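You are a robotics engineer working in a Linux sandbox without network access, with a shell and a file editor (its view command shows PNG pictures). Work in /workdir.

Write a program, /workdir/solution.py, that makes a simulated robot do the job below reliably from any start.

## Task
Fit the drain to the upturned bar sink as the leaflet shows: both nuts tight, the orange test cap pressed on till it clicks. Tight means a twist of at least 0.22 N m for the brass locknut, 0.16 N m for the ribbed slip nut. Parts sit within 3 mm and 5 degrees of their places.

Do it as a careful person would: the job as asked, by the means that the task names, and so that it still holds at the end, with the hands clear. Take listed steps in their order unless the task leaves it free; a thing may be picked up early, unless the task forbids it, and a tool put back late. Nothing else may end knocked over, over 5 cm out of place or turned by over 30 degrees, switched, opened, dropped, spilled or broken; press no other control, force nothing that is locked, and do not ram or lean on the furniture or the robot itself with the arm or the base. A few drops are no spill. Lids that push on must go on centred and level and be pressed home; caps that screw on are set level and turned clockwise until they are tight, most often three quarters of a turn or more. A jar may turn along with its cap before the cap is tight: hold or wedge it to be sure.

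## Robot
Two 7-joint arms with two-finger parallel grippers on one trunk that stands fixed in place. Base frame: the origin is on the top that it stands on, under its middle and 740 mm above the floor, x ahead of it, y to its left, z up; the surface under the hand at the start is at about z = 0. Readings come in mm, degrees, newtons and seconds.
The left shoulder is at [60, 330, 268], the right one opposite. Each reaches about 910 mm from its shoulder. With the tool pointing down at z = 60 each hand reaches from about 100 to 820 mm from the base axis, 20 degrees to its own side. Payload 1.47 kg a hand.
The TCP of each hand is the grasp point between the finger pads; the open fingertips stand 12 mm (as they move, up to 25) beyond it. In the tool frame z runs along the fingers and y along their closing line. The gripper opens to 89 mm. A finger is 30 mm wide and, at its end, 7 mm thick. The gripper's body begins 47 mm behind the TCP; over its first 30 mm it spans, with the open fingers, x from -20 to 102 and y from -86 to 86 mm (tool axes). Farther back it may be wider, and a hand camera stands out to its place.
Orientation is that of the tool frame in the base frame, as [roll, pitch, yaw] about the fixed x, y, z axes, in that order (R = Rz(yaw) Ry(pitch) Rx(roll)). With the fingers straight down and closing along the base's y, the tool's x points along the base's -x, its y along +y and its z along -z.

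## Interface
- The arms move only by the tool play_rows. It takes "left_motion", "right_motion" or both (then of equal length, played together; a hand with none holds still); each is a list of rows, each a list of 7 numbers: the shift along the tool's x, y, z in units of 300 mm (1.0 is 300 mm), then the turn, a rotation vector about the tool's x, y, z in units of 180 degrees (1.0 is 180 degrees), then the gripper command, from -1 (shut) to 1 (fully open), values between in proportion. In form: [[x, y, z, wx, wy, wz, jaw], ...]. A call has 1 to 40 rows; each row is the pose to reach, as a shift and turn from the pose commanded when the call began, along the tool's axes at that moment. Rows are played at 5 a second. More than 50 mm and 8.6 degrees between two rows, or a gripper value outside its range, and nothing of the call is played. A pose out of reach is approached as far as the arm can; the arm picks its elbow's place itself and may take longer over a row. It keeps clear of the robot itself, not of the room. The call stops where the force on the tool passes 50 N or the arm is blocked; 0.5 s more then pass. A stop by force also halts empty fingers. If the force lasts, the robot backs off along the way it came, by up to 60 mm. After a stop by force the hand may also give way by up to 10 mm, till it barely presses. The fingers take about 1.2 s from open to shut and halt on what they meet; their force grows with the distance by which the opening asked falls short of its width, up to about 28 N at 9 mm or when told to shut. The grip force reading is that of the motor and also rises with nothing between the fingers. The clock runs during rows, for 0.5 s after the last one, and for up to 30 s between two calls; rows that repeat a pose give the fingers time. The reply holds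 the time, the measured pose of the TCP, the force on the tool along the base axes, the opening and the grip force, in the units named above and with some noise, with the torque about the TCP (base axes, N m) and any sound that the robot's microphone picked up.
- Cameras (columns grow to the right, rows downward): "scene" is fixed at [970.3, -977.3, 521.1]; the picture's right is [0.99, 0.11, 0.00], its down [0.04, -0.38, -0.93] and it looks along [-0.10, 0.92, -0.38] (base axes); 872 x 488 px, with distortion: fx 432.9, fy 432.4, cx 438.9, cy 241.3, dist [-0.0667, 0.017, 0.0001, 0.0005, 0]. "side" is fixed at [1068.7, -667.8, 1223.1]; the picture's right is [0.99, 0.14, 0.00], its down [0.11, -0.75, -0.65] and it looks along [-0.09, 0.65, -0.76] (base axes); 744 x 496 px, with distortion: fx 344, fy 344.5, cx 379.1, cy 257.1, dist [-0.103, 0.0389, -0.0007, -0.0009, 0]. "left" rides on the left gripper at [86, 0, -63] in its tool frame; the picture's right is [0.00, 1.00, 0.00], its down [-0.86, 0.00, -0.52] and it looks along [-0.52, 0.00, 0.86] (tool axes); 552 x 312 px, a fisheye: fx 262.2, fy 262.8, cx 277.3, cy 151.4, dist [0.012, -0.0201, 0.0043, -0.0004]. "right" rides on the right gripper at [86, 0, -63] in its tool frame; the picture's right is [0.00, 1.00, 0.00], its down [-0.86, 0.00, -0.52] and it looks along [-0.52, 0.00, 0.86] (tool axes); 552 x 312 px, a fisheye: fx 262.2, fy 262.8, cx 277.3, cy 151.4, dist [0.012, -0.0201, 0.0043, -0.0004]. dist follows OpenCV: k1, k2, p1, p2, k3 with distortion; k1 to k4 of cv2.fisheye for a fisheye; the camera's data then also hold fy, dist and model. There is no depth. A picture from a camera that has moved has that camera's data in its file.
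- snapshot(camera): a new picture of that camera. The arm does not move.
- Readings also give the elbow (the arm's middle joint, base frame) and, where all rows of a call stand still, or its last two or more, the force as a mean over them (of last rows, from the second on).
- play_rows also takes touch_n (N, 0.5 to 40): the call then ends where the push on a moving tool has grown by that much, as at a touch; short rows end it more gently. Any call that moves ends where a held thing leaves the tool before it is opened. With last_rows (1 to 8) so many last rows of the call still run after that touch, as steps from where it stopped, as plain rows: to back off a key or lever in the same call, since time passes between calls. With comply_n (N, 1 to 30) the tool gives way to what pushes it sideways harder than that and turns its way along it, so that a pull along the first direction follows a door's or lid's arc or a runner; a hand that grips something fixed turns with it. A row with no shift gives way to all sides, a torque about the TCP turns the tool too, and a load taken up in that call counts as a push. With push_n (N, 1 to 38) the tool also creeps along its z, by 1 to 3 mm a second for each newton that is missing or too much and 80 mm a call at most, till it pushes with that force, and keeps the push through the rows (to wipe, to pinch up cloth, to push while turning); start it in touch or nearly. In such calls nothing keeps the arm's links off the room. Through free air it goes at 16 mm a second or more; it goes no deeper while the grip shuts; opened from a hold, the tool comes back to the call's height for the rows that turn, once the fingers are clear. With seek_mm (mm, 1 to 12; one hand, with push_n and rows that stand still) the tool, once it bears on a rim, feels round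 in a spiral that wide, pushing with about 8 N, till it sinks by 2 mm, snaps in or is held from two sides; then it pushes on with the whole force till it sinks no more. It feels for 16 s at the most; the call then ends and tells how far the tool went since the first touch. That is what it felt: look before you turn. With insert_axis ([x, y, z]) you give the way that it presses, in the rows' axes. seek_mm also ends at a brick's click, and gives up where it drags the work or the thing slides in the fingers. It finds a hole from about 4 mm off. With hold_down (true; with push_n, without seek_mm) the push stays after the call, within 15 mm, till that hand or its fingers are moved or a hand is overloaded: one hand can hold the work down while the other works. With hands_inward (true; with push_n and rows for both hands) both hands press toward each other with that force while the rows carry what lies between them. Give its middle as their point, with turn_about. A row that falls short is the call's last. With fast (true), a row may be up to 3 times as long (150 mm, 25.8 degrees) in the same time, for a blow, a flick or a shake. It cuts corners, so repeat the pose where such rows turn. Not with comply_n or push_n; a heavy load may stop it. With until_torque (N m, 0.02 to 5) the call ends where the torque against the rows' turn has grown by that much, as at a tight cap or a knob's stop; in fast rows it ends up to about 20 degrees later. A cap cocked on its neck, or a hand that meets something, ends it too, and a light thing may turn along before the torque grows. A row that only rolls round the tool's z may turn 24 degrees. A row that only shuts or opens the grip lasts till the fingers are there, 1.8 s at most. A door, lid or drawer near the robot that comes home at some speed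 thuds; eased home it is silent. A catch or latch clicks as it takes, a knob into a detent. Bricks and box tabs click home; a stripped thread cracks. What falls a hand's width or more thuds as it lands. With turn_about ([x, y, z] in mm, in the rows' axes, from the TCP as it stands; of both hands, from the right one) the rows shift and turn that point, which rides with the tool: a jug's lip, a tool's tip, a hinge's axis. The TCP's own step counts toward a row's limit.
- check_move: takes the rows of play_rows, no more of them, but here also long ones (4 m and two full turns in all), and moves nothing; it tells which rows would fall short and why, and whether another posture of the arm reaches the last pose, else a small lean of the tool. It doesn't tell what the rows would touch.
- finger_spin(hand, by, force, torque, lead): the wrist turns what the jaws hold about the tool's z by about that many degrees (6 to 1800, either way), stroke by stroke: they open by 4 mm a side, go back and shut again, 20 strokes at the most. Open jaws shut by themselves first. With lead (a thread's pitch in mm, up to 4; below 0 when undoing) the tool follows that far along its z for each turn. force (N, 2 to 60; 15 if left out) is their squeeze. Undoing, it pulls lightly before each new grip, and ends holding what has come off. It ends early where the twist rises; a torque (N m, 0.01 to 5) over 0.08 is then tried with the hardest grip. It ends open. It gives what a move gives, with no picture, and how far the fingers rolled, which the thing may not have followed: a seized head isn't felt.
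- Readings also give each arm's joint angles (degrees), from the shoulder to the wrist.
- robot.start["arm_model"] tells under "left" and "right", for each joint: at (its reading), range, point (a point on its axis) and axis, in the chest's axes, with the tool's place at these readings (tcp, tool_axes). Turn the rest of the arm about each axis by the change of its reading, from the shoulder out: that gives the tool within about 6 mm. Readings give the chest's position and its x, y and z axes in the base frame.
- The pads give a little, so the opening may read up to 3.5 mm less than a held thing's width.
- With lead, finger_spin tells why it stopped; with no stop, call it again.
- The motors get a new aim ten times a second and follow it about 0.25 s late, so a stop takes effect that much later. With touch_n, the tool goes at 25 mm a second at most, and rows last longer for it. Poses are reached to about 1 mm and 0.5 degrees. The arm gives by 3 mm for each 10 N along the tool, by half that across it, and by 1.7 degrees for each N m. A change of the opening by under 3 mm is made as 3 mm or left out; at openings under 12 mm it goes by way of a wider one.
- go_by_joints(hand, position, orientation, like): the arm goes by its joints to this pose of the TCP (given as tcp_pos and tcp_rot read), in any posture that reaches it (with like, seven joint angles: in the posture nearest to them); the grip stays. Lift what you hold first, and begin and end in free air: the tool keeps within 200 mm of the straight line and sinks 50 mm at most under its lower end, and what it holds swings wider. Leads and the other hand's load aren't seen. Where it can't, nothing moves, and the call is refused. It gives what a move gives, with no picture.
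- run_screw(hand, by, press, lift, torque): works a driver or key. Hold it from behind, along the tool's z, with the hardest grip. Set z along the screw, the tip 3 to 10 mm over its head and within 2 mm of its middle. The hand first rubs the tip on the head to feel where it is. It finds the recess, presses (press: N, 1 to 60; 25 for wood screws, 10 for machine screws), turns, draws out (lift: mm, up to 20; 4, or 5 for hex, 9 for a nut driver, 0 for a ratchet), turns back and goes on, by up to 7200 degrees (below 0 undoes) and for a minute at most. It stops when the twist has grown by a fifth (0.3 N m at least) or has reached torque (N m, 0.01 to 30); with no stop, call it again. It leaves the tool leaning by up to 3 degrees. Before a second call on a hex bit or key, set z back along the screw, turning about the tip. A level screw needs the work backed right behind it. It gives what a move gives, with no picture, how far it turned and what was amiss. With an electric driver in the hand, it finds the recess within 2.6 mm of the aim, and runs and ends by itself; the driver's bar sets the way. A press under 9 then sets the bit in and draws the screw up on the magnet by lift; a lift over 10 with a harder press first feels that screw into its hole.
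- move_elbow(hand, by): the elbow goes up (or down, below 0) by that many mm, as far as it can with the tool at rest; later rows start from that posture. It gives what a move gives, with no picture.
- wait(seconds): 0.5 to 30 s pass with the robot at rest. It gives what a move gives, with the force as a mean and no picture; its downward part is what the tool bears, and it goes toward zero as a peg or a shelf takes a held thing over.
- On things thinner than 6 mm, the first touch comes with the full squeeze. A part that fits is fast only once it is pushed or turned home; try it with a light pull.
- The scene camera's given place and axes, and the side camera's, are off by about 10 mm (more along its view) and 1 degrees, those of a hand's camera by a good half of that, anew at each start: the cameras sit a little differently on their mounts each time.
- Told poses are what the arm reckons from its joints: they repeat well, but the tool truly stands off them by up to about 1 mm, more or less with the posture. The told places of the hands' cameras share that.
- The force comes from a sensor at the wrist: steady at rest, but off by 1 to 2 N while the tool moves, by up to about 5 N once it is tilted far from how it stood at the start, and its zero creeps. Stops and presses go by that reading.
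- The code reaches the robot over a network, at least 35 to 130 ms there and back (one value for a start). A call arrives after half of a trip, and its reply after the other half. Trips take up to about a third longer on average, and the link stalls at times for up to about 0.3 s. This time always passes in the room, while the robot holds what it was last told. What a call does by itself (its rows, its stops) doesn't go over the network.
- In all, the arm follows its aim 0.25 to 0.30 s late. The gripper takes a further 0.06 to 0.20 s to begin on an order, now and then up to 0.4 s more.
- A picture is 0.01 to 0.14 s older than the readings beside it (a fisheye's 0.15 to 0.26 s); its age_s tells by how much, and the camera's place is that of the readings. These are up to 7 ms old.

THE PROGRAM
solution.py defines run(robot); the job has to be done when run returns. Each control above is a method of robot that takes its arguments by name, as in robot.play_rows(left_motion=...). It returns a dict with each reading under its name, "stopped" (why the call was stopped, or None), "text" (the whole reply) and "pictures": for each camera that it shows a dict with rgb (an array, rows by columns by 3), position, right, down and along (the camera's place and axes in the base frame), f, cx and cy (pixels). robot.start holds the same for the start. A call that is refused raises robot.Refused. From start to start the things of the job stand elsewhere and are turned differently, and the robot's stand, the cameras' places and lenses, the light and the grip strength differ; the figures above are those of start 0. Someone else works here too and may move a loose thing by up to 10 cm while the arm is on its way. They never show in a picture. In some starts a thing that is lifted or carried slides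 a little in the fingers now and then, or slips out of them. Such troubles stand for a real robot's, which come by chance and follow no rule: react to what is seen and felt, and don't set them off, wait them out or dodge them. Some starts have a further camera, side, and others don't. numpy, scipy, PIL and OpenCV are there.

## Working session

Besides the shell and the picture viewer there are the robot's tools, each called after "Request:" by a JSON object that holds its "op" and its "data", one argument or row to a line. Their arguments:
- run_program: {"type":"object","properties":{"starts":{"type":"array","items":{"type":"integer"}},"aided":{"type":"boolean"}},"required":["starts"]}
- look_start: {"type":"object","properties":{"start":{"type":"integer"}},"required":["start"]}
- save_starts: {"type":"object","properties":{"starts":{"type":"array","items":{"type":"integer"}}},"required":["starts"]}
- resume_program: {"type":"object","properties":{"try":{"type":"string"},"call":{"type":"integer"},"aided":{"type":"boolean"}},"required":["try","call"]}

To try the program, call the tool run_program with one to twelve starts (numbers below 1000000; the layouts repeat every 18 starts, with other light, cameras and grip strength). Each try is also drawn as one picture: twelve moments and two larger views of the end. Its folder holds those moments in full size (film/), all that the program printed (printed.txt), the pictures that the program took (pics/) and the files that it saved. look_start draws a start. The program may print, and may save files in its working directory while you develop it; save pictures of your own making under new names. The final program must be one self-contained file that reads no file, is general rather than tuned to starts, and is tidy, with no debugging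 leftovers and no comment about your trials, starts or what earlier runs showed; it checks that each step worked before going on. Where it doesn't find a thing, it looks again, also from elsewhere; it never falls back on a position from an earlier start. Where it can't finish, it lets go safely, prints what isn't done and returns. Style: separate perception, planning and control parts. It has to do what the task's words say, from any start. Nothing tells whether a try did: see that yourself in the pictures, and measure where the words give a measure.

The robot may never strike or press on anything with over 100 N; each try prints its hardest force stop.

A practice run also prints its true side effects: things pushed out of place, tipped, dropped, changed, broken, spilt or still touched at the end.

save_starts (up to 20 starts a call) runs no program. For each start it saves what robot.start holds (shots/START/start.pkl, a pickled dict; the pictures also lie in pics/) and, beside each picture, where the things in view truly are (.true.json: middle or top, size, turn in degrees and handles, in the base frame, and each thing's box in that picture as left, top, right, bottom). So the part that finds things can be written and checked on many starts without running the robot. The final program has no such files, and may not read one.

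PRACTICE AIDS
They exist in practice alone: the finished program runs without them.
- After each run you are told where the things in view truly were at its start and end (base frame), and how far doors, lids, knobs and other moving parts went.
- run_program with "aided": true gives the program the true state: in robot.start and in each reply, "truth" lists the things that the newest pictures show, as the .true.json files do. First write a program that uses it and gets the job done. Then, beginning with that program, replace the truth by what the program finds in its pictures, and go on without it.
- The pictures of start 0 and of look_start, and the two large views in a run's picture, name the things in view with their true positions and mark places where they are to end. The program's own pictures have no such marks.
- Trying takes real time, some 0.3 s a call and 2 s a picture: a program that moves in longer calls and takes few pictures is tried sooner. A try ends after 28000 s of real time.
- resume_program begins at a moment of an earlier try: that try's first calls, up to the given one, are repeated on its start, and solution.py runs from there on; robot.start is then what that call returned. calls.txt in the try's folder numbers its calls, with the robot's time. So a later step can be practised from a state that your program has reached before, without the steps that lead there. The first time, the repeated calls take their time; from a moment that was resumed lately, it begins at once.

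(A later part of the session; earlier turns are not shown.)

View /workdir/pics/scenes0.png

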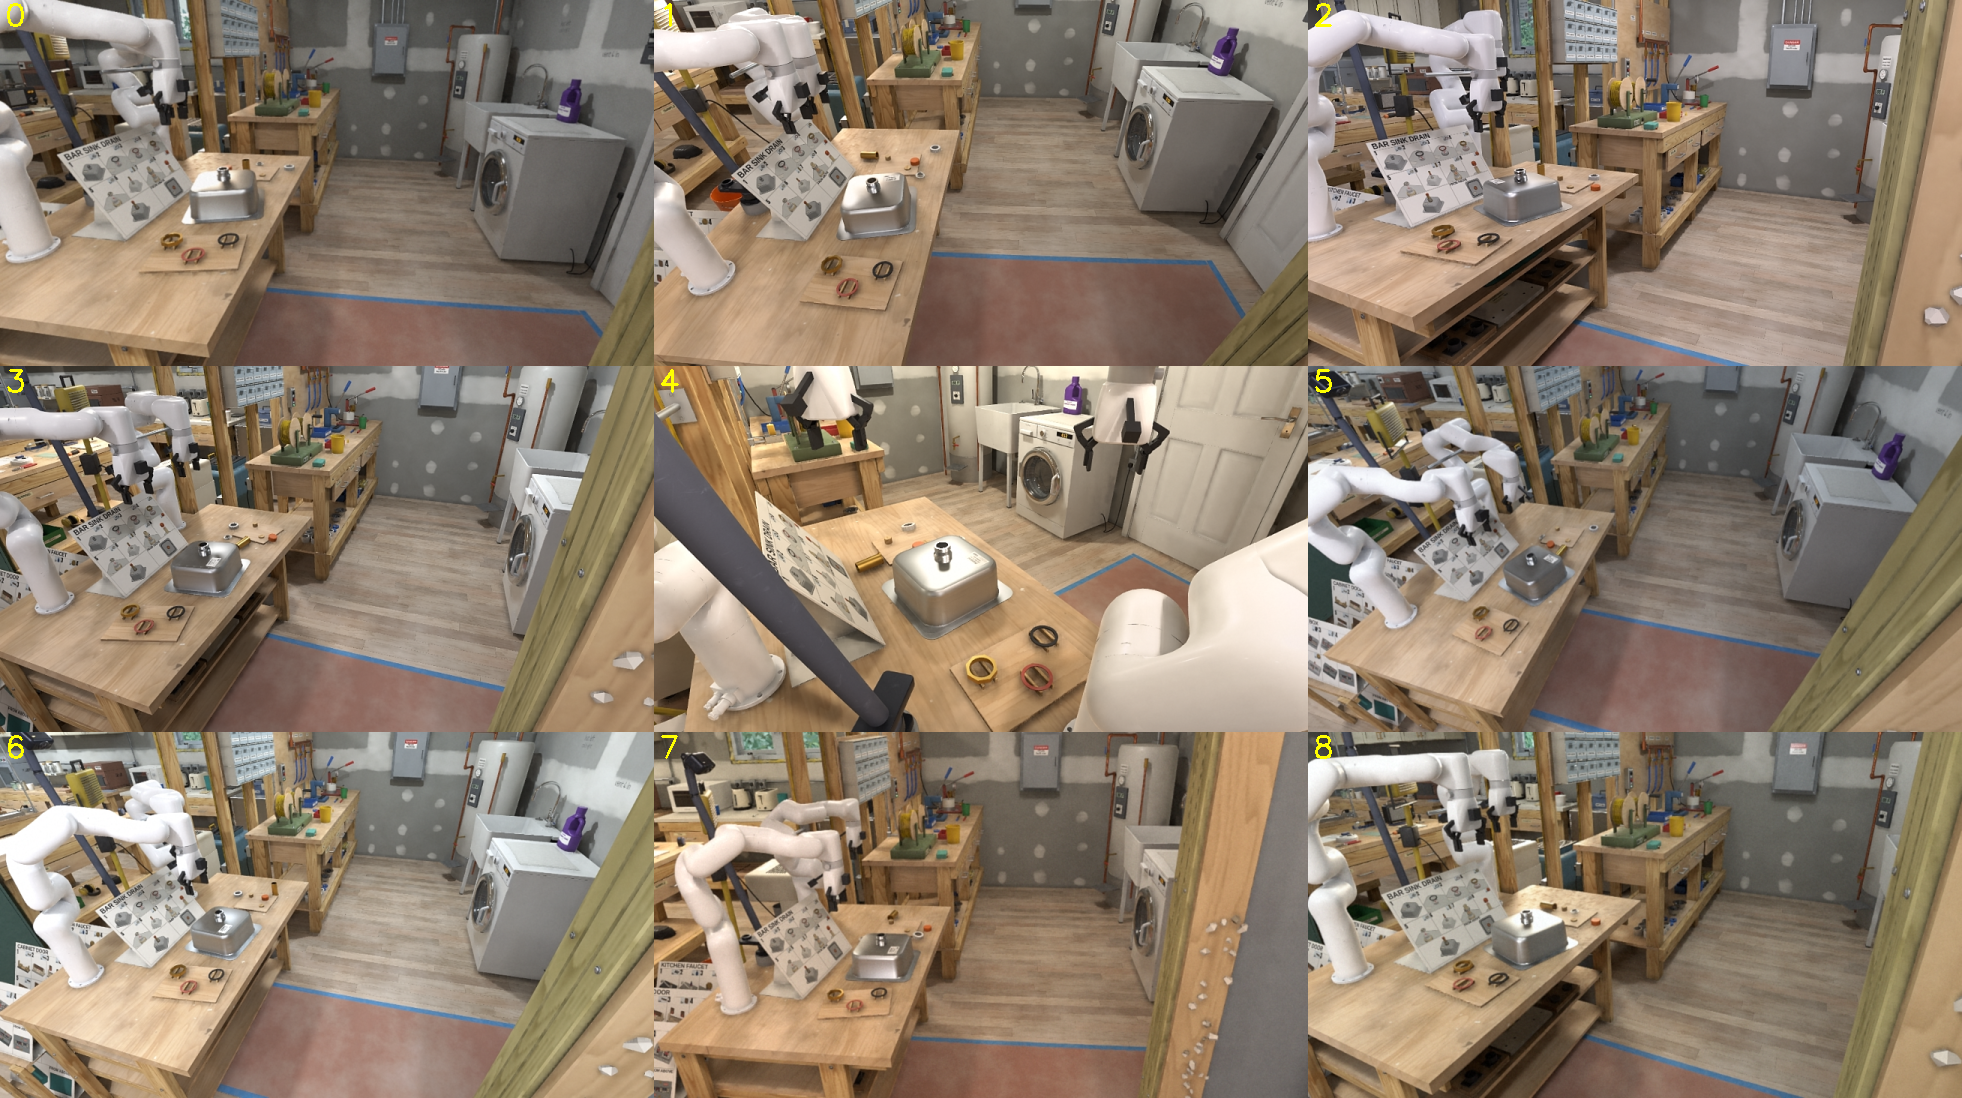

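View /workdir/pics/scenes1.png

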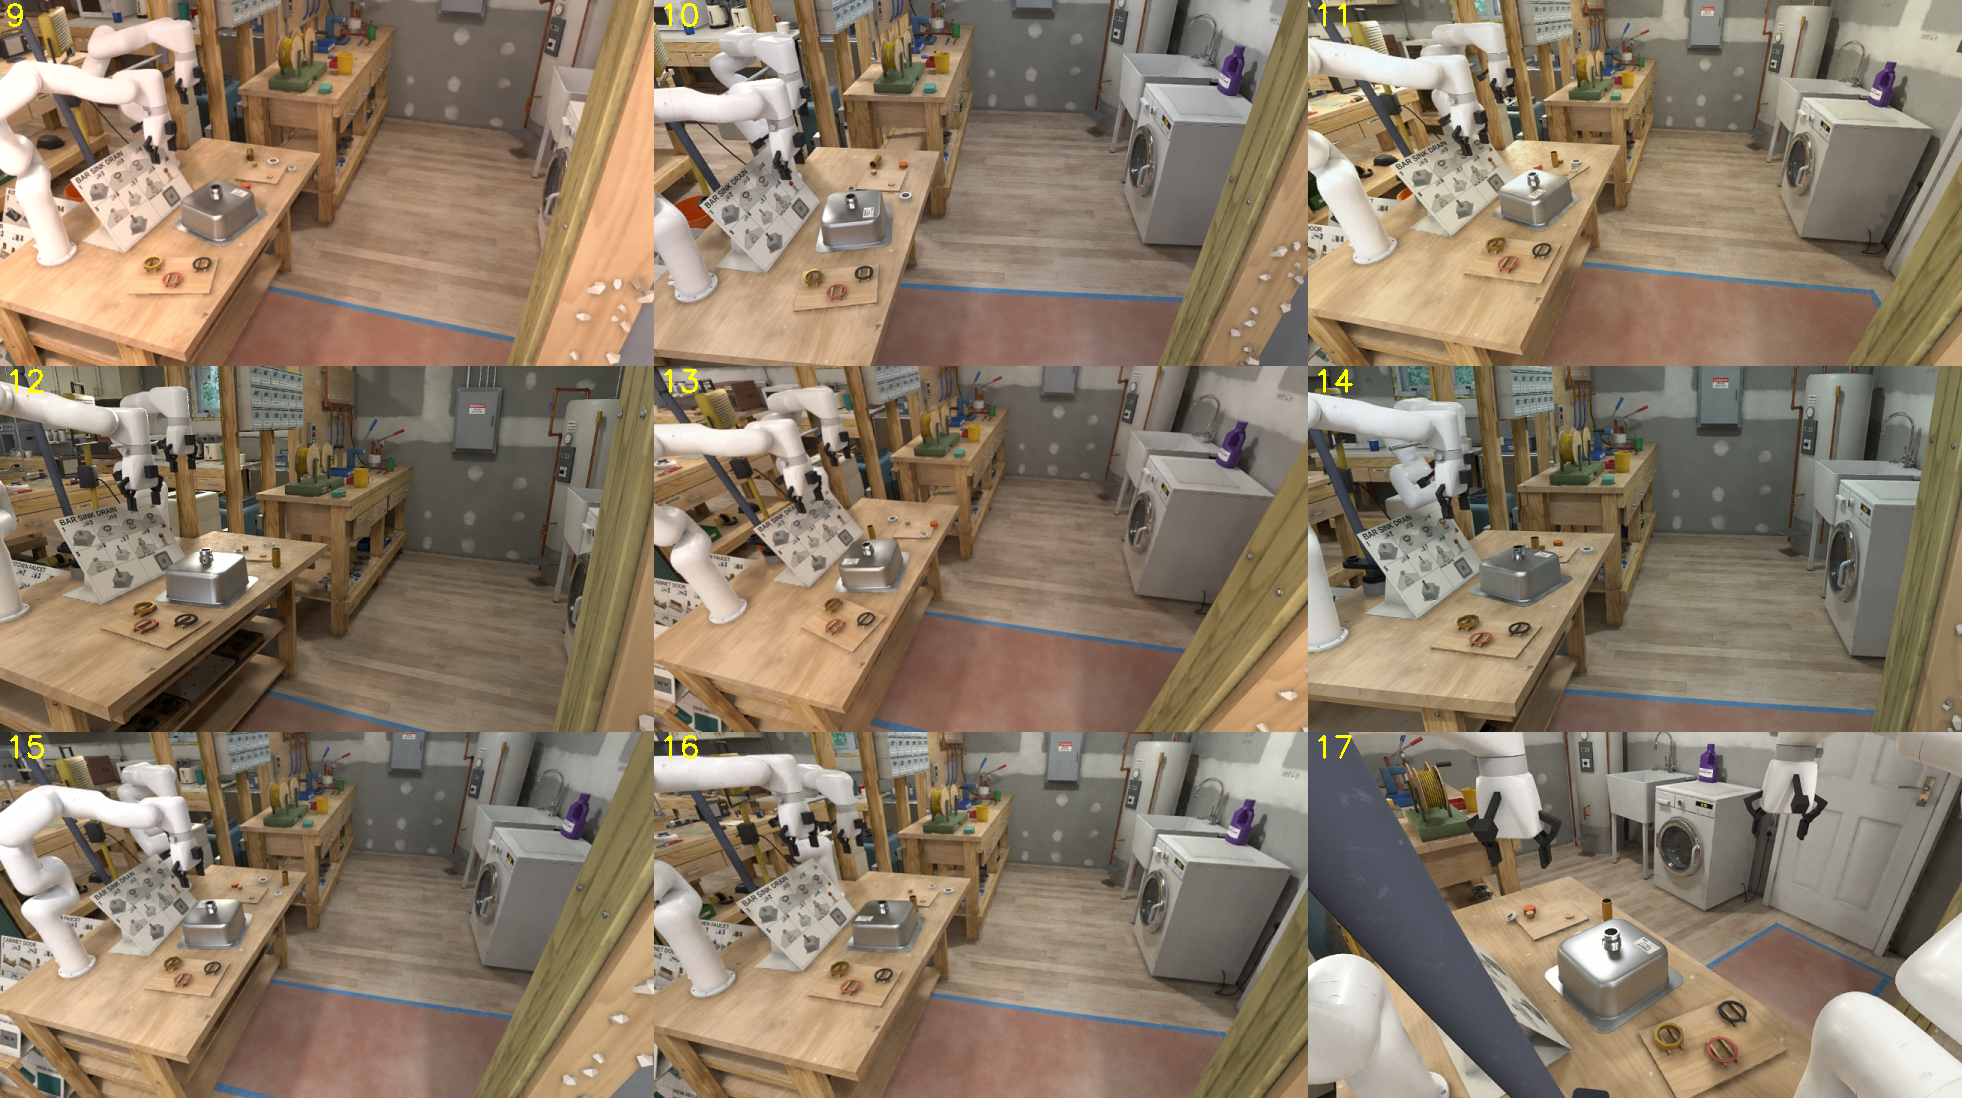

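```bash
mkdir -p /workdir/dev && cd /workdir && cat > dev/base.py <<'EOF'
import numpy as np, cv2, pickle
from scipy.spatial.transform import Rotation as Rot

def rpy(r): return Rot.from_euler('xyz', r, degrees=True).as_matrix()
def to_rpy(R): return Rot.from_matrix(R).as_euler('xyz', degrees=True)
def rv(v): return Rot.from_rotvec(np.asarray(v,float), degrees=True).as_matrix()
def down(yaw=180.): return rpy([180,0,yaw])

class Bot:
    def __init__(s, robot):
        s.r=robot; s.last=robot.start; s.jaw={'left':1.,'right':1.}; s.n=0
    def pose(s,h): return np.array(s.last[h+'_tcp_pos'],float), rpy(s.last[h+'_tcp_rot'])
    def call(s,name,**k):
        s.last=getattr(s.r,name)(**k); return s.last
    def move(s,h,p=None,R=None,jaw=None,step=40,ang=8,hold=0,**k):
        p0,R0=s.pose(h)
        p=p0 if p is None else np.array(p,float); R=R0 if R is None else R
        if jaw is not None: s.jaw[h]=jaw
        d=R0.T@(p-p0); w=Rot.from_matrix(R0.T@R).as_rotvec(degrees=True)
        n=max(1,int(np.ceil(max(np.linalg.norm(d)/step,np.linalg.norm(w)/ang))))
        rows=[list(d*(i+1)/n/300)+list(w*(i+1)/n/180)+[s.jaw[h]] for i in range(n)]
        rows+= [rows[-1]]*hold
        r=s.call('play_rows',**{h+'_motion':[[float(x) for x in q] for q in rows]},**k)
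        if r['stopped']: print('stopped',r['stopped'])
        return r
    def snap(s,cam,name=None):
        r=s.call('snapshot',camera=cam); pic=r['pictures'][cam]
        s.n+=1; name=name or f'{s.n:03d}_{cam}'
        pickle.dump({'pic':pic,'read':{k:v for k,v in r.items() if k!='pictures'}},open(f'p_{name}.pkl','wb'))
        return pic
EOF
cat dev/base.py > solution.py; cat >> solution.py <<'EOF'
def run(robot):
    b=Bot(robot)
    print(robot.start.get('truth'))
    r=b.move('right',[450,-100,380],down(90))
    print(r['text']); print(r.keys(), r.get('pictures',{}).keys())
    r=b.move('right',[400,-36,300],down(0))
    print(r['text'])
    b.snap('right')
    R=rv([0,20,0])@down(0)
    for y in (-160,-40,80):
        b.move('right',[300,y,290],R); b.snap('right')
    for y in (80,-40,-160):
        b.move('right',[320,y,210],R); b.snap('right')
    print(b.last['text'])
EOF
```

```text
(no output)
```

Request:
{"op": "run_program", "data": {
  "starts": [0],
  "aided": true
}}

```text
start 0: the program crashed; ended at 6 s after 3 calls; force stops 0; side effects: none; picture: runs/002_start0/film.png
truly, at the start (base frame, mm): upturned bar sink middle [492.0, 37.0, 70.0], turned -74.0 degrees; rubber gasket middle [609.0, -223.0, 23.0], turned 101.0 degrees; friction ring middle [544.0, -308.0, 22.0], turned 101.0 degrees; tailpiece washer middle [474.0, 485.0, 6.0], turned 35.0 degrees; flanged tailpiece middle [472.0, 310.0, 47.0], turned 163.0 degrees; brass locknut middle [452.0, -255.0, 27.0], turned 101.0 degrees; ribbed slip nut middle [633.0, 443.0, 9.0], turned -54.0 degrees; test cap middle [346.0, 393.0, 10.0], turned -162.0 degrees; leaflet middle [199.0, -36.0, 133.0], turned 90.0 degrees; pipe board middle [490.0, 360.0, 15.0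], turned 90.0 degrees; ring board middle [537.0, -273.0, 11.0], turned 101.0 degrees
truly, at the end (base frame, mm): upturned bar sink middle [492.0, 37.0, 70.0], turned -74.0 degrees; rubber gasket middle [609.0, -223.0, 23.0], turned 101.0 degrees; friction ring middle [544.0, -308.0, 22.0], turned 101.0 degrees; tailpiece washer middle [474.0, 485.0, 6.0], turned 35.0 degrees; flanged tailpiece middle [472.0, 310.0, 47.0], turned 163.0 degrees; brass locknut middle [452.0, -255.0, 27.0], turned 101.0 degrees; ribbed slip nut middle [633.0, 443.0, 9.0], turned -54.0 degrees; test cap middle [346.0, 393.0, 10.0], turned -162.0 degrees; leaflet middle [199.0, -36.0, 133.0], turned 90.0 degrees; ring board middle [537.0, -273.0, 11.0], turned 101.0 degrees; pipe board middle [490.0, 360.0, 15.0], turned 90.0 degrees
force: [0.0, -0.1, 0.0]
left_wrist_torque: [0.01, 0.0, 0.0]
left_width: 88.8
left_finger_force: 0.1
left_joint angles: [19.3, -46.8, 11.0, 140.9, 8.0, 85.6, -153.6]
left_elbow: [-112.1, 378.9, 506.1]
right_tcp_pos: [449.6, -100.0, 380.1]
right_tcp_rot: [-179.9, -0.2, 89.8]
right_ft_force: [-0.2, -0.1, 0.1]
right_wrist_torque: [0.01, -0.03, 0.0]
right_width: 88.8
right_finger_force: 0.0
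right_joint angles: [27.7, -4.2, 2.6, 96.7, 0.4, 87.5, -59.5]
right_elbow: [85.8, -314.1, 563.9]
right joints allow a turn about the tool's z of: [230.0, -110.0]
chest position: [-0.0, -0.2, 267.9]
chest axes: [[1.0, 0.0, 0.0], [0.0, 1.0, 0.0], [0.0, 0.0, 1.0]]
dict_keys(['stopped', 'text', 'time', 'left_tcp_pos', 'left_tcp_rot', 'left_ft_force', 'left_wrist_torque', 'left_width', 'left_finger_force', 'left_joint angles', 'left_elbow', 'right_tcp_pos', 'right_tcp_rot', 'right_ft_force', 'right_wrist_torque', 'right_width', 'right_finger_force', 'right_joint angles', 'right_elbow', "right joints allow a turn about the tool's z of", 'chest position', 'chest axes', 'truth', 'pictures']) dict_keys([])
time: 6.1
left_tcp_pos: [263.0, 183.1, 308.0]
left_tcp_rot: [179.9, -0.2, -179.8]
left_ft_force: [0.0, 0.1, 0.0]
left_wrist_torque: [-0.01, 0.0, 0.0]
left_width: 88.8
left_finger_force: 0.0
left_joint angles: [19.3, -46.8, 11.0, 140.9, 8.0, 85.6, -153.6]
left_elbow: [-112.1, 378.9, 506.1]
right_tcp_pos: [400.3, -36.1, 299.2]
right_tcp_rot: [179.8, 0.1, 0.2]
right_ft_force: [-0.5, -0.5, -0.2]
right_wrist_torque: [0.09, -0.07, 0.0]
right_width: 88.8
right_finger_force: 0.0
right_joint angles: [27.8, -5.7, 12.4, 111.3, 1.2, 74.4, 39.6]
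right_elbow: [73.8, -310.1, 565.0]
right joints allow a turn about the tool's z of: [130.0, -210.0]
chest position: [-0.0, -0.2, 267.9]
chest axes: [[1.0, 0.0, 0.0], [0.0, 1.0, 0.0], [0.0, 0.0, 1.0]]
Traceback (most recent call last):
  File "solution.py", line 41, in run
    b.move('right',[300,y,290],R); b.snap('right')
    ~~~~~~^^^^^^^^^^^^^^^^^^^^^^^
  File "solution.py", line 16, in move
    p0,R0=s.pose(h)
          ~~~~~~^^^
  File "solution.py", line 12, in pose
    def pose(s,h): return np.array(s.last[h+'_tcp_pos'],float), rpy(s.last[h+'_tcp_rot'])
                                   ~~~~~~^^^^^^^^^^^^^^
KeyError: 'right_tcp_pos'
```

```bash
cd /workdir; ls -R runs | head -40; cat runs/002_start0/calls.txt; python3 -c "
import pickle,glob
d=pickle.load(open(glob.glob('runs/002_start0/p_*.pkl')[0],'rb')); print(d['read'])"
sed -i "s/r=s.call('snapshot',camera=cam); pic/r=s.r.snapshot(camera=cam); pic/; s/for k,v in r.items() if k!='pictures'}/for k,v in {**s.last,**r}.items() if k!='pictures'}/" dev/base.py solution.py
```

```text
runs:
002_start0

runs/002_start0:
calls.txt
film
film.png
p_001_right.pkl
pics
printed.txt
solution.py

runs/002_start0/film:
00_0s.png
01_0s.png
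02_0s.png
03_6s.png
04_6s.png
05_6s.png
06_6s.png
07_6s.png
08_6s.png
09_6s.png
10_6s.png
11_6s.png

runs/002_start0/pics:
000_left.json
000_left.png
000_right.json
000_right.png
000_scene.json
000_scene.png
000_side.json
000_side.png
004_right.json
004_right.png
1 3.1 s play_rows
2 6.1 s play_rows
3 6.2 s snapshot
{'stopped': None, 'text': 'taken', 'taken': '', 'truth': [{'name': 'upturned bar sink', 'centre': [492.0, 37.0, 70.0], 'size': [270.0, 270.0, 140.0], 'yaw': -74.0, 'tilt': 0, 'foot_top_z': [0.0, 140.0]}, {'name': 'rubber gasket', 'centre': [609.0, -223.0, 23.0], 'size': [60.0, 60.0, 4.0], 'yaw': 101.0, 'tilt': 0, 'foot_top_z': [21.0, 25.0]}, {'name': 'friction ring', 'centre': [544.0, -308.0, 22.0], 'size': [60.0, 60.0, 2.0], 'yaw': 101.0, 'tilt': 0, 'foot_top_z': [21.0, 23.0]}, {'name': 'tailpiece washer', 'centre': [474.0, 485.0, 6.0], 'size': [38.0, 38.0, 12.0], 'yaw': 35.0, 'tilt': 0, 'foot_top_z': [0.0, 13.0]}, {'name': 'flanged tailpiece', 'centre': [472.0, 310.0, 47.0], 'size': [38.0, 38.0, 75.0], 'yaw': 163.0, 'tilt': 0, 'foot_top_z': [9.0, 84.0]}, {'name': 'brass locknut', 'centre': [452.0, -255.0, 27.0], 'size': [62.0, 62.0, 11.0], 'yaw': 101.0, 'tilt': 0, 'foot_top_z': [21.0, 32.0]}, {'name': 'ribbed slip nut', 'centre': [633.0, 443.0, 9.0], 'size': [51.0, 51.0, 17.0], 'yaw': -54.0, 'tilt': 0, 'foot_top_z': [0.0, 17.0]}, {'name': 'test cap', 'centre': [346.0, 393.0, 10.0], 'size': [40.0, 40.0, 20.0], 'yaw': -162.0, 'tilt': 0, 'foot_top_z': [0.0, 20.0]}, {'name': 'leaflet', 'centre': [199.0, -36.0, 133.0], 'size': [420.0, 193.0, 265.0], 'yaw': 90.0, 'tilt': 0, 'foot_top_z': [0.0, 265.0]}, {'name': 'ring board', 'centre': [537.0, -273.0, 11.0], 'size': [170.0, 250.0, 21.0], 'yaw': 101.0, 'tilt': 0, 'foot_top_z': [0.0, 21.0]}, {'name': 'pipe board', 'centre':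 [490.0, 360.0, 15.0], 'size': [170.0, 190.0, 29.0], 'yaw': 90.0, 'tilt': 0, 'foot_top_z': [0.0, 29.0]}]}
```

Request:
{"op": "run_program", "data": {
  "starts": [0],
  "aided": true
}}

```text
start 0: the program ran to its end; ended at 17 s after 15 calls; force stops 0; side effects: none; picture: runs/003_start0/film.png
truly, at the start (base frame, mm): upturned bar sink middle [492.0, 37.0, 70.0], turned -74.0 degrees; rubber gasket middle [609.0, -223.0, 23.0], turned 101.0 degrees; friction ring middle [544.0, -308.0, 22.0], turned 101.0 degrees; tailpiece washer middle [474.0, 485.0, 6.0], turned 35.0 degrees; flanged tailpiece middle [472.0, 310.0, 47.0], turned 163.0 degrees; brass locknut middle [452.0, -255.0, 27.0], turned 101.0 degrees; ribbed slip nut middle [633.0, 443.0, 9.0], turned -54.0 degrees; test cap middle [346.0, 393.0, 10.0], turned -162.0 degrees; leaflet middle [199.0, -36.0, 133.0], turned 90.0 degrees; pipe board middle [490.0, 360.0, 15.0], turned 90.0 degrees; ring board middle [537.0, -273.0, 11.0], turned 101.0 degrees
truly, at the end (base frame, mm): upturned bar sink middle [492.0, 37.0, 70.0], turned -74.0 degrees; rubber gasket middle [609.0, -223.0, 23.0], turned 101.0 degrees; friction ring middle [544.0, -308.0, 22.0], turned 101.0 degrees; tailpiece washer middle [474.0, 485.0, 6.0], turned 35.0 degrees; flanged tailpiece middle [472.0, 310.0, 47.0], turned 163.0 degrees; brass locknut middle [452.0, -255.0, 27.0], turned 101.0 degrees; ribbed slip nut middle [633.0, 443.0, 9.0], turned -54.0 degrees; test cap middle [346.0, 393.0, 10.0], turned -162.0 degrees; leaflet middle [199.0, -36.0, 133.0], turned 90.0 degrees; ring board middle [537.0, -273.0, 11.0], turned 101.0 degrees; pipe board middle [490.0, 360.0, 15.0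], turned 90.0 degrees
finger_force: 0.1
left_joint angles: [19.3, -46.8, 11.0, 140.9, 8.0, 85.6, -153.6]
left_elbow: [-112.1, 378.9, 506.1]
right_tcp_pos: [449.9, -100.0, 380.1]
right_tcp_rot: [179.9, -0.1, 89.8]
right_ft_force: [0.0, -0.3, 0.2]
right_wrist_torque: [0.03, -0.01, 0.0]
right_width: 88.8
right_finger_force: 0.0
right_joint angles: [27.7, -4.3, 2.7, 96.8, 0.3, 87.3, -59.5]
right_elbow: [85.8, -314.1, 563.9]
right joints allow a turn about the tool's z of: [230.0, -110.0]
chest position: [-0.0, -0.2, 267.9]
chest axes: [[1.0, 0.0, 0.0], [0.0, 1.0, 0.0], [0.0, 0.0, 1.0]]
dict_keys(['stopped', 'text', 'time', 'left_tcp_pos', 'left_tcp_rot', 'left_ft_force', 'left_wrist_torque', 'left_width', 'left_finger_force', 'left_joint angles', 'left_elbow', 'right_tcp_pos', 'right_tcp_rot', 'right_ft_force', 'right_wrist_torque', 'right_width', 'right_finger_force', 'right_joint angles', 'right_elbow', "right joints allow a turn about the tool's z of", 'chest position', 'chest axes', 'truth', 'pictures']) dict_keys([])
time: 6.1
left_tcp_pos: [263.0, 183.1, 308.0]
left_tcp_rot: [179.9, -0.2, -179.8]
left_ft_force: [0.1, -0.1, 0.0]
left_wrist_torque: [0.01, 0.01, 0.0]
left_width: 88.8
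left_finger_force: 0.0
left_joint angles: [19.3, -46.8, 11.0, 140.9, 8.0, 85.6, -153.6]
left_elbow: [-112.1, 378.9, 506.1]
right_tcp_pos: [399.6, -35.9, 300.1]
right_tcp_rot: [179.7, 0.3, 0.3]
right_ft_force: [-0.4, -0.4, 0.0]
right_wrist_torque: [0.07, -0.06, 0.0]
right_width: 88.8
right_finger_force: 0.0
right_joint angles: [27.8, -5.7, 12.4, 111.1, 1.2, 74.8, 39.6]
right_elbow: [73.8, -310.1, 565.0]
right joints allow a turn about the tool's z of: [130.0, -210.0]
chest position: [-0.0, -0.2, 267.9]
chest axes: [[1.0, 0.0, 0.0], [0.0, 1.0, 0.0], [0.0, 0.0, 1.0]]
time: 16.9
left_tcp_pos: [263.0, 183.0, 308.0]
left_tcp_rot: [179.9, -0.2, -179.9]
left_ft_force: [0.1, 0.0, 0.2]
left_wrist_torque: [0.0, 0.01, 0.0]
left_width: 88.8
left_finger_force: 0.1
left_joint angles: [19.3, -46.8, 11.0, 140.9, 8.0, 85.6, -153.6]
left_elbow: [-112.0, 380.1, 506.0]
right_tcp_pos: [319.9, -159.8, 210.4]
right_tcp_rot: [-179.8, 20.0, 0.1]
right_ft_force: [0.1, -0.1, -0.1]
right_wrist_torque: [0.02, 0.02, -0.02]
right_width: 88.8
right_finger_force: 0.0
right_joint angles: [23.8, -15.0, 2.6, 134.1, 9.7, 79.2, 22.8]
right_elbow: [36.1, -337.8, 565.2]
right joints allow a turn about the tool's z of: [160.0, -200.0]
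chest position: [-0.0, -0.2, 267.9]
chest axes: [[1.0, -0.0001, 0.0], [0.0001, 1.0, 0.0], [0.0, 0.0, 1.0]]
```

```bash
cd /workdir; cat > dev/mont.py <<'EOF'
import sys,cv2,numpy as np,glob
# usage: mont.py out cols scale [rot] files...
out=sys.argv[1]; cols=int(sys.argv[2]); sc=float(sys.argv[3]); fs=sys.argv[4:]
rot=False
if fs[0]=='rot': rot=True; fs=fs[1:]
ims=[]
for f in fs:
    im=cv2.imread(f)
    if rot: im=im[::-1,::-1].copy()
    im=cv2.resize(im,None,fx=sc,fy=sc,interpolation=cv2.INTER_CUBIC if sc>1 else cv2.INTER_AREA)
    cv2.putText(im,'/'.join(f.split('/')[-3::2])[:-4],(4,14),0,0.45,(0,255,255),1); ims.append(im)
H=max(i.shape[0] for i in ims); W=max(i.shape[1] for i in ims)
ims=[cv2.copyMakeBorder(i,0,H-i.shape[0],0,W-i.shape[1],0) for i in ims]
while len(ims)%cols: ims.append(np.zeros_like(ims[0]))
cv2.imwrite(out,np.vstack([np.hstack(ims[i:i+cols]) for i in range(0,len(ims),cols)]))
EOF
ls runs/003_start0/pics; python3 dev/mont.py pics/m.png 2 1.7 rot $(ls runs/003_start0/pics/*right.png | tail -7)
```

```text
000_left.json
000_left.png
000_right.json
000_right.png
000_scene.json
000_scene.png
000_side.json
000_side.png
004_right.json
004_right.png
006_right.json
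006_right.png
008_right.json
008_right.png
011_right.json
011_right.png
013_right.json
013_right.png
015_right.json
015_right.png
018_right.json
018_right.png
```

View /workdir/pics/m.png

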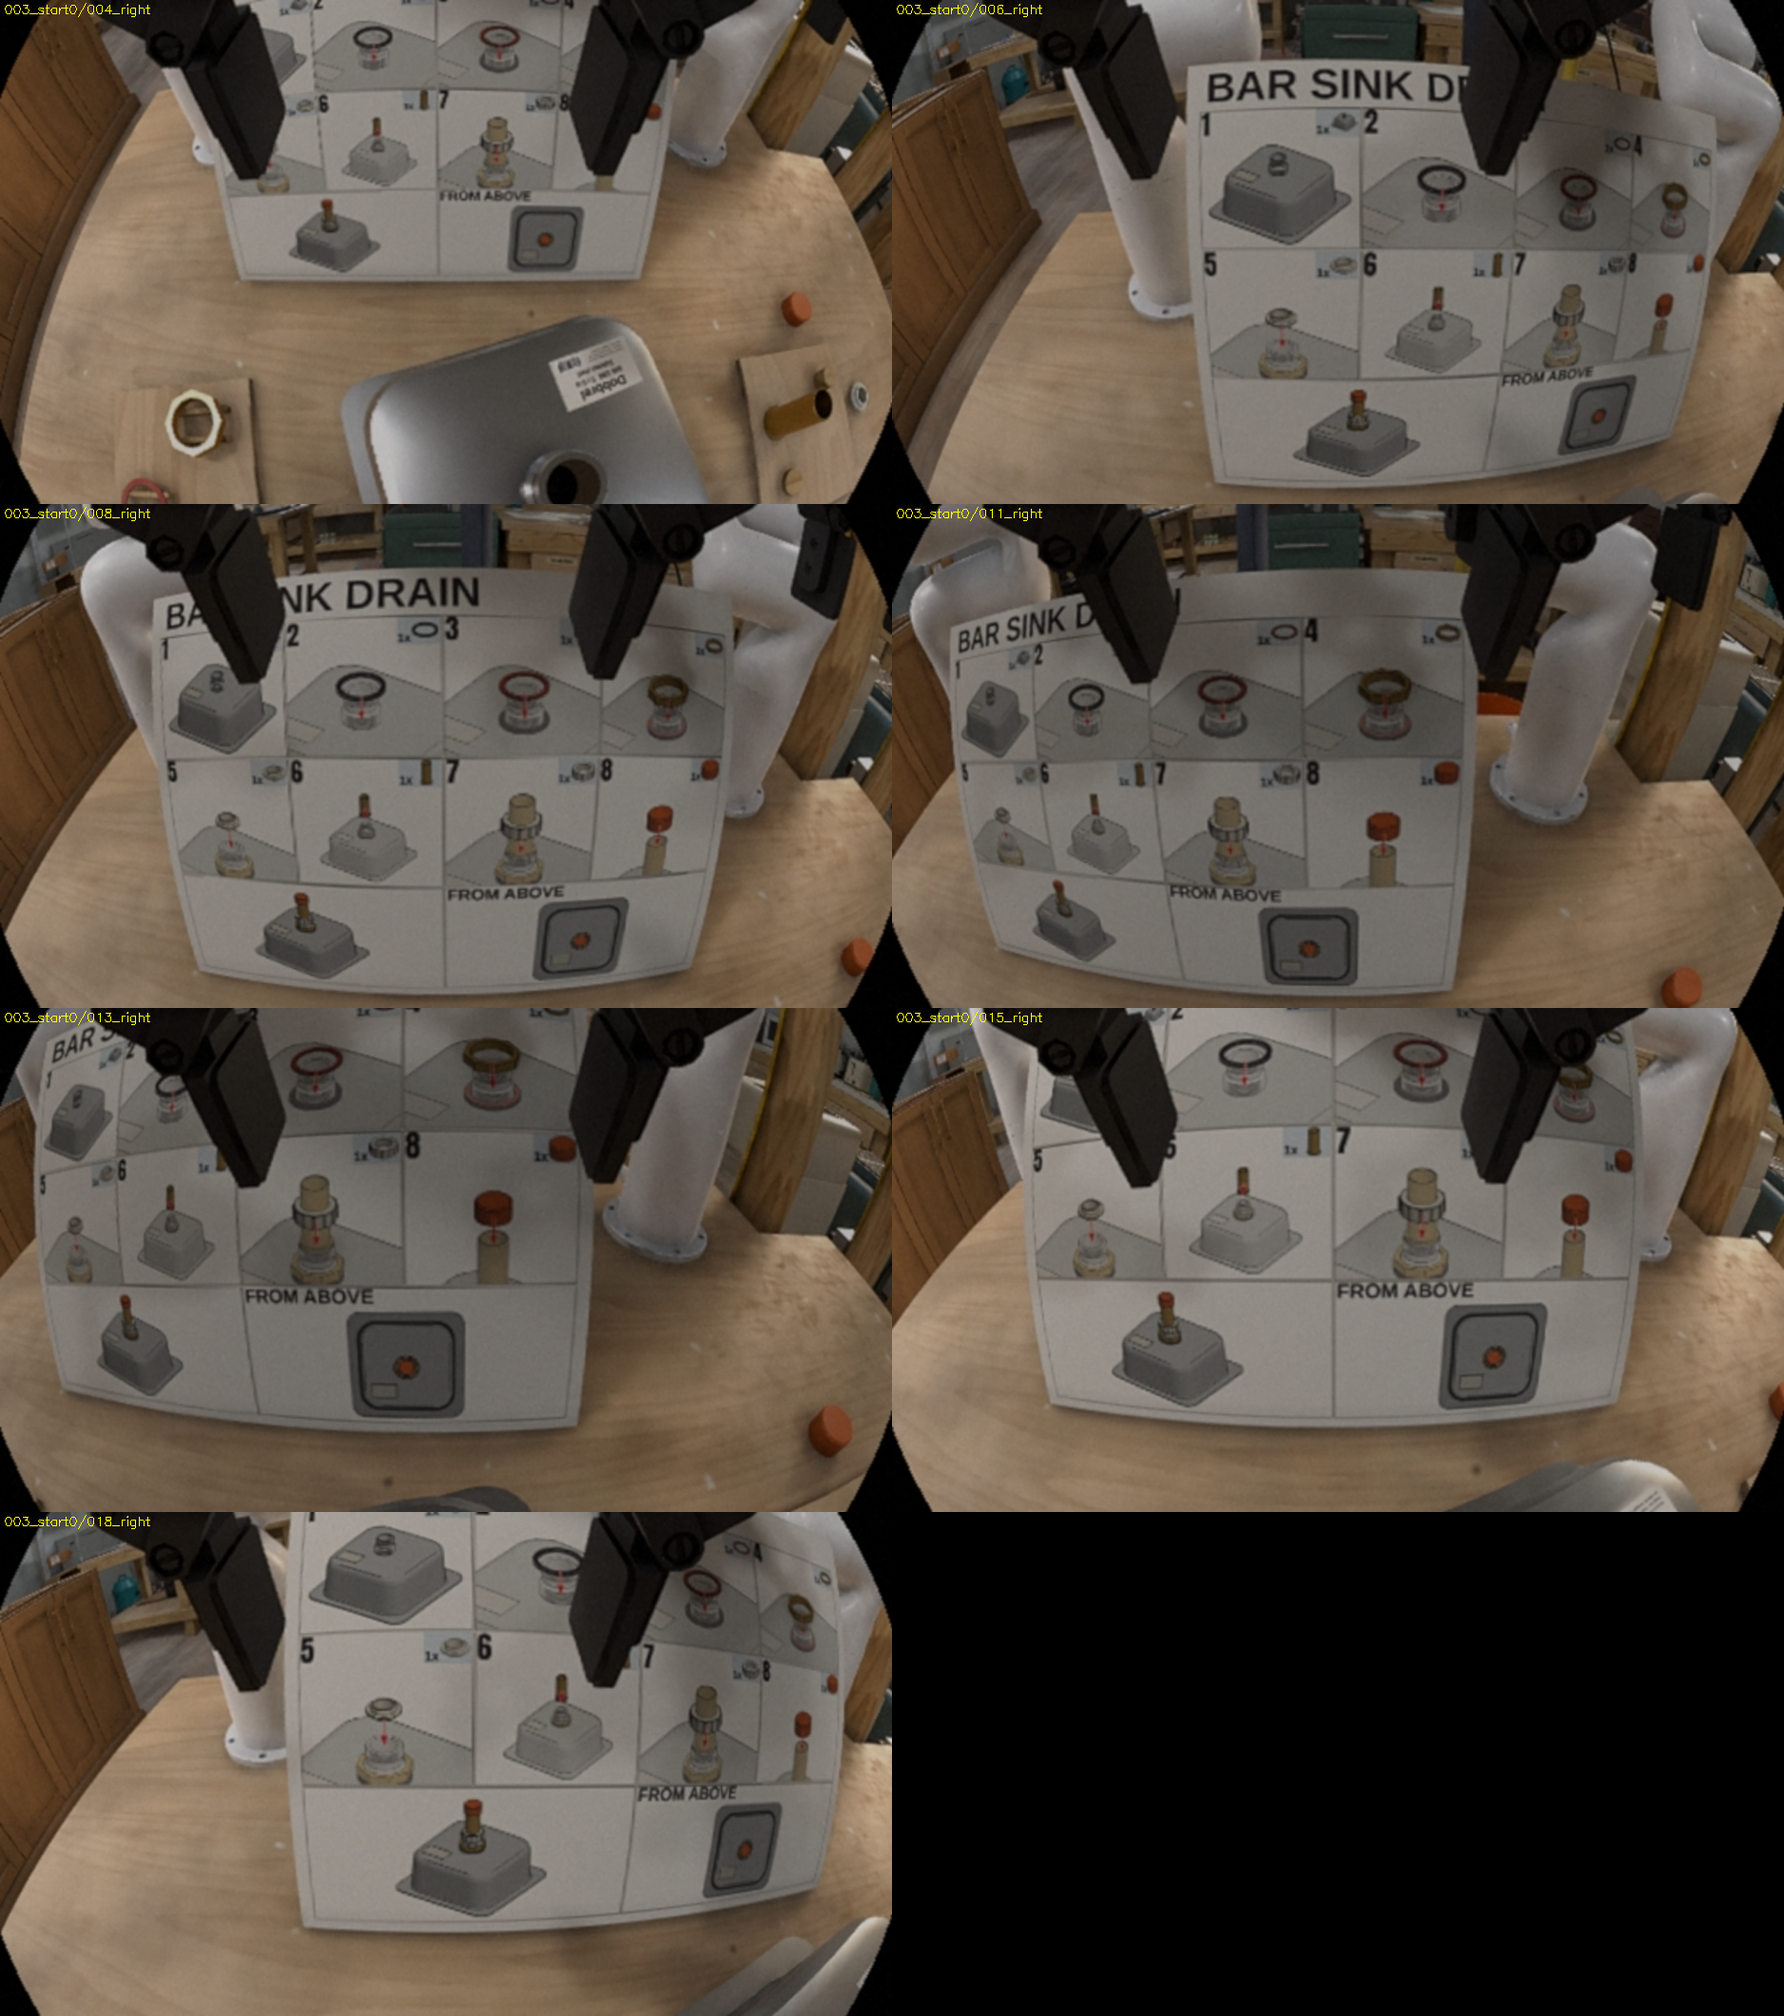

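```bash
cd /workdir; cat dev/base.py > solution.py; cat >> solution.py <<'EOF'
def run(robot):
    b=Bot(robot)
    T={t['name']:np.array(t['centre']) for t in robot.start['truth']}
    b.move('left',[300,400,330],down(180))
    s=T['upturned bar sink']
    for yaw in (180,90,0):
        b.move('right',[s[0],s[1],230],down(yaw)); b.snap('right')
        b.move('right',[s[0],s[1],165],down(yaw)); b.snap('right')
    # side view
    R=rv([0,-30,0])@down(180)
    b.move('right',[s[0],s[1],230],down(90))
    b.move('right',[s[0],s[1],230],down(180))
    b.move('right',[s[0],s[1],230],rv([0,0,90])@R)
    b.move('right',[s[0],s[1]-10,180]); b.snap('right')
    b.move('right',[s[0],s[1]-100,250],down(180))
    for n in ('brass locknut','friction ring','rubber gasket'):
        p=T[n]
        b.move('right',[p[0],p[1],200],down(180))
        b.move('right',[p[0],p[1],60],down(180)); b.snap('right')
        b.move('right',[p[0],p[1],60],down(100)); b.snap('right')
        b.move('right',[p[0],p[1],200],down(180))
    for n in ('test cap','tailpiece washer','ribbed slip nut','flanged tailpiece'):
        p=T[n]
        b.move('left',[p[0],p[1],200],down(180))
        z=50 if 'flanged' not in n else 110
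        b.move('left',[p[0],p[1],z],down(180)); b.snap('left')
        R=rv([0,30,0])@down(180)
        b.move('left',[p[0]-20,p[1],z+20],R); b.snap('left')
        b.move('left',[p[0],p[1],200],down(180))
EOF
```

```text
(no output)
```

Request:
{"op": "run_program", "data": {
  "starts": [0],
  "aided": true
}}

```text
start 0: the program ran to its end; ended at 79 s after 61 calls; force stops 0; side effects: pressed on stud wall with the arm or base; picture: runs/004_start0/film.png
truly, at the start (base frame, mm): upturned bar sink middle [492.0, 37.0, 70.0], turned -74.0 degrees; rubber gasket middle [609.0, -223.0, 23.0], turned 101.0 degrees; friction ring middle [544.0, -308.0, 22.0], turned 101.0 degrees; tailpiece washer middle [474.0, 485.0, 6.0], turned 35.0 degrees; flanged tailpiece middle [472.0, 310.0, 47.0], turned 163.0 degrees; brass locknut middle [452.0, -255.0, 27.0], turned 101.0 degrees; ribbed slip nut middle [633.0, 443.0, 9.0], turned -54.0 degrees; test cap middle [346.0, 393.0, 10.0], turned -162.0 degrees; leaflet middle [199.0, -36.0, 133.0], turned 90.0 degrees; pipe board middle [490.0, 360.0, 15.0], turned 90.0 degrees; ring board middle [537.0, -273.0, 11.0], turned 101.0 degrees
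truly, at the end (base frame, mm): upturned bar sink middle [492.0, 37.0, 70.0], turned -74.0 degrees; rubber gasket middle [609.0, -223.0, 23.0], turned 101.0 degrees; friction ring middle [544.0, -308.0, 22.0], turned 101.0 degrees; tailpiece washer middle [474.0, 485.0, 6.0], turned 35.0 degrees; flanged tailpiece middle [472.0, 310.0, 47.0], turned 163.0 degrees; brass locknut middle [452.0, -255.0, 27.0], turned 101.0 degrees; ribbed slip nut middle [633.0, 443.0, 9.0], turned -54.0 degrees; test cap middle [346.0, 393.0, 10.0], turned -162.0 degrees; ring board middle [537.0, -273.0, 11.0], turned 101.0 degrees; pipe board middle [490.0, 360.0, 15.0], turned 90.0 degrees; leaflet middle [213.0, -40.0, 133.0], turned 95.0 degrees
stopped stopped in row 5 (left hand): the arm was blocked (forearm on something outside); the commanded pose is now the measured one
stopped stopped in row 11 (right hand): the arm was blocked (upper arm on something outside); the commanded pose is now the measured one
stopped stopped in row 3 (left hand): the arm was blocked (forearm on something outside); the commanded pose is now the measured one
stopped stopped in row 2 (left hand): the arm was blocked (forearm on something outside); the commanded pose is now the measured one
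stopped stopped in row 2 (left hand): the arm was blocked (forearm on something outside); the commanded pose is now the measured one
stopped stopped in row 2 (left hand): the arm was blocked (forearm on something outside); the commanded pose is now the measured one
stopped stopped in row 3 (left hand): the arm was blocked (forearm on something outside); the commanded pose is now the measured one
stopped stopped in row 3 (left hand): the arm was blocked (forearm on something outside); the commanded pose is now the measured one
stopped stopped in row 3 (left hand): the arm was blocked (forearm on something outside); the commanded pose is now the measured one
stopped stopped in row 2 (left hand): the arm was blocked (upper arm on something outside); the commanded pose is now the measured one
stopped stopped in row 2 (left hand): the arm was blocked (upper arm on something outside); the commanded pose is now the measured one
stopped stopped in row 2 (left hand): the arm was blocked (upper arm on something outside); the commanded pose is now the measured one
stopped stopped in row 2 (left hand): the arm was blocked (upper arm on something outside); the commanded pose is now the measured one
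stopped stopped in row 2 (left hand): the arm was blocked (upper arm on something outside); the commanded pose is now the measured one
stopped stopped in row 2 (left hand): the arm was blocked (upper arm on something outside); the commanded pose is now the measured one
stopped stopped in row 1 (left hand): the arm was blocked (forearm on something outside); the commanded pose is now the measured one
stopped stopped in row 1 (left hand): the arm was blocked (forearm on something outside); the commanded pose is now the measured one
stopped stopped in row 2 (left hand): the arm was blocked (upper arm on something outside); the commanded pose is now the measured one
```

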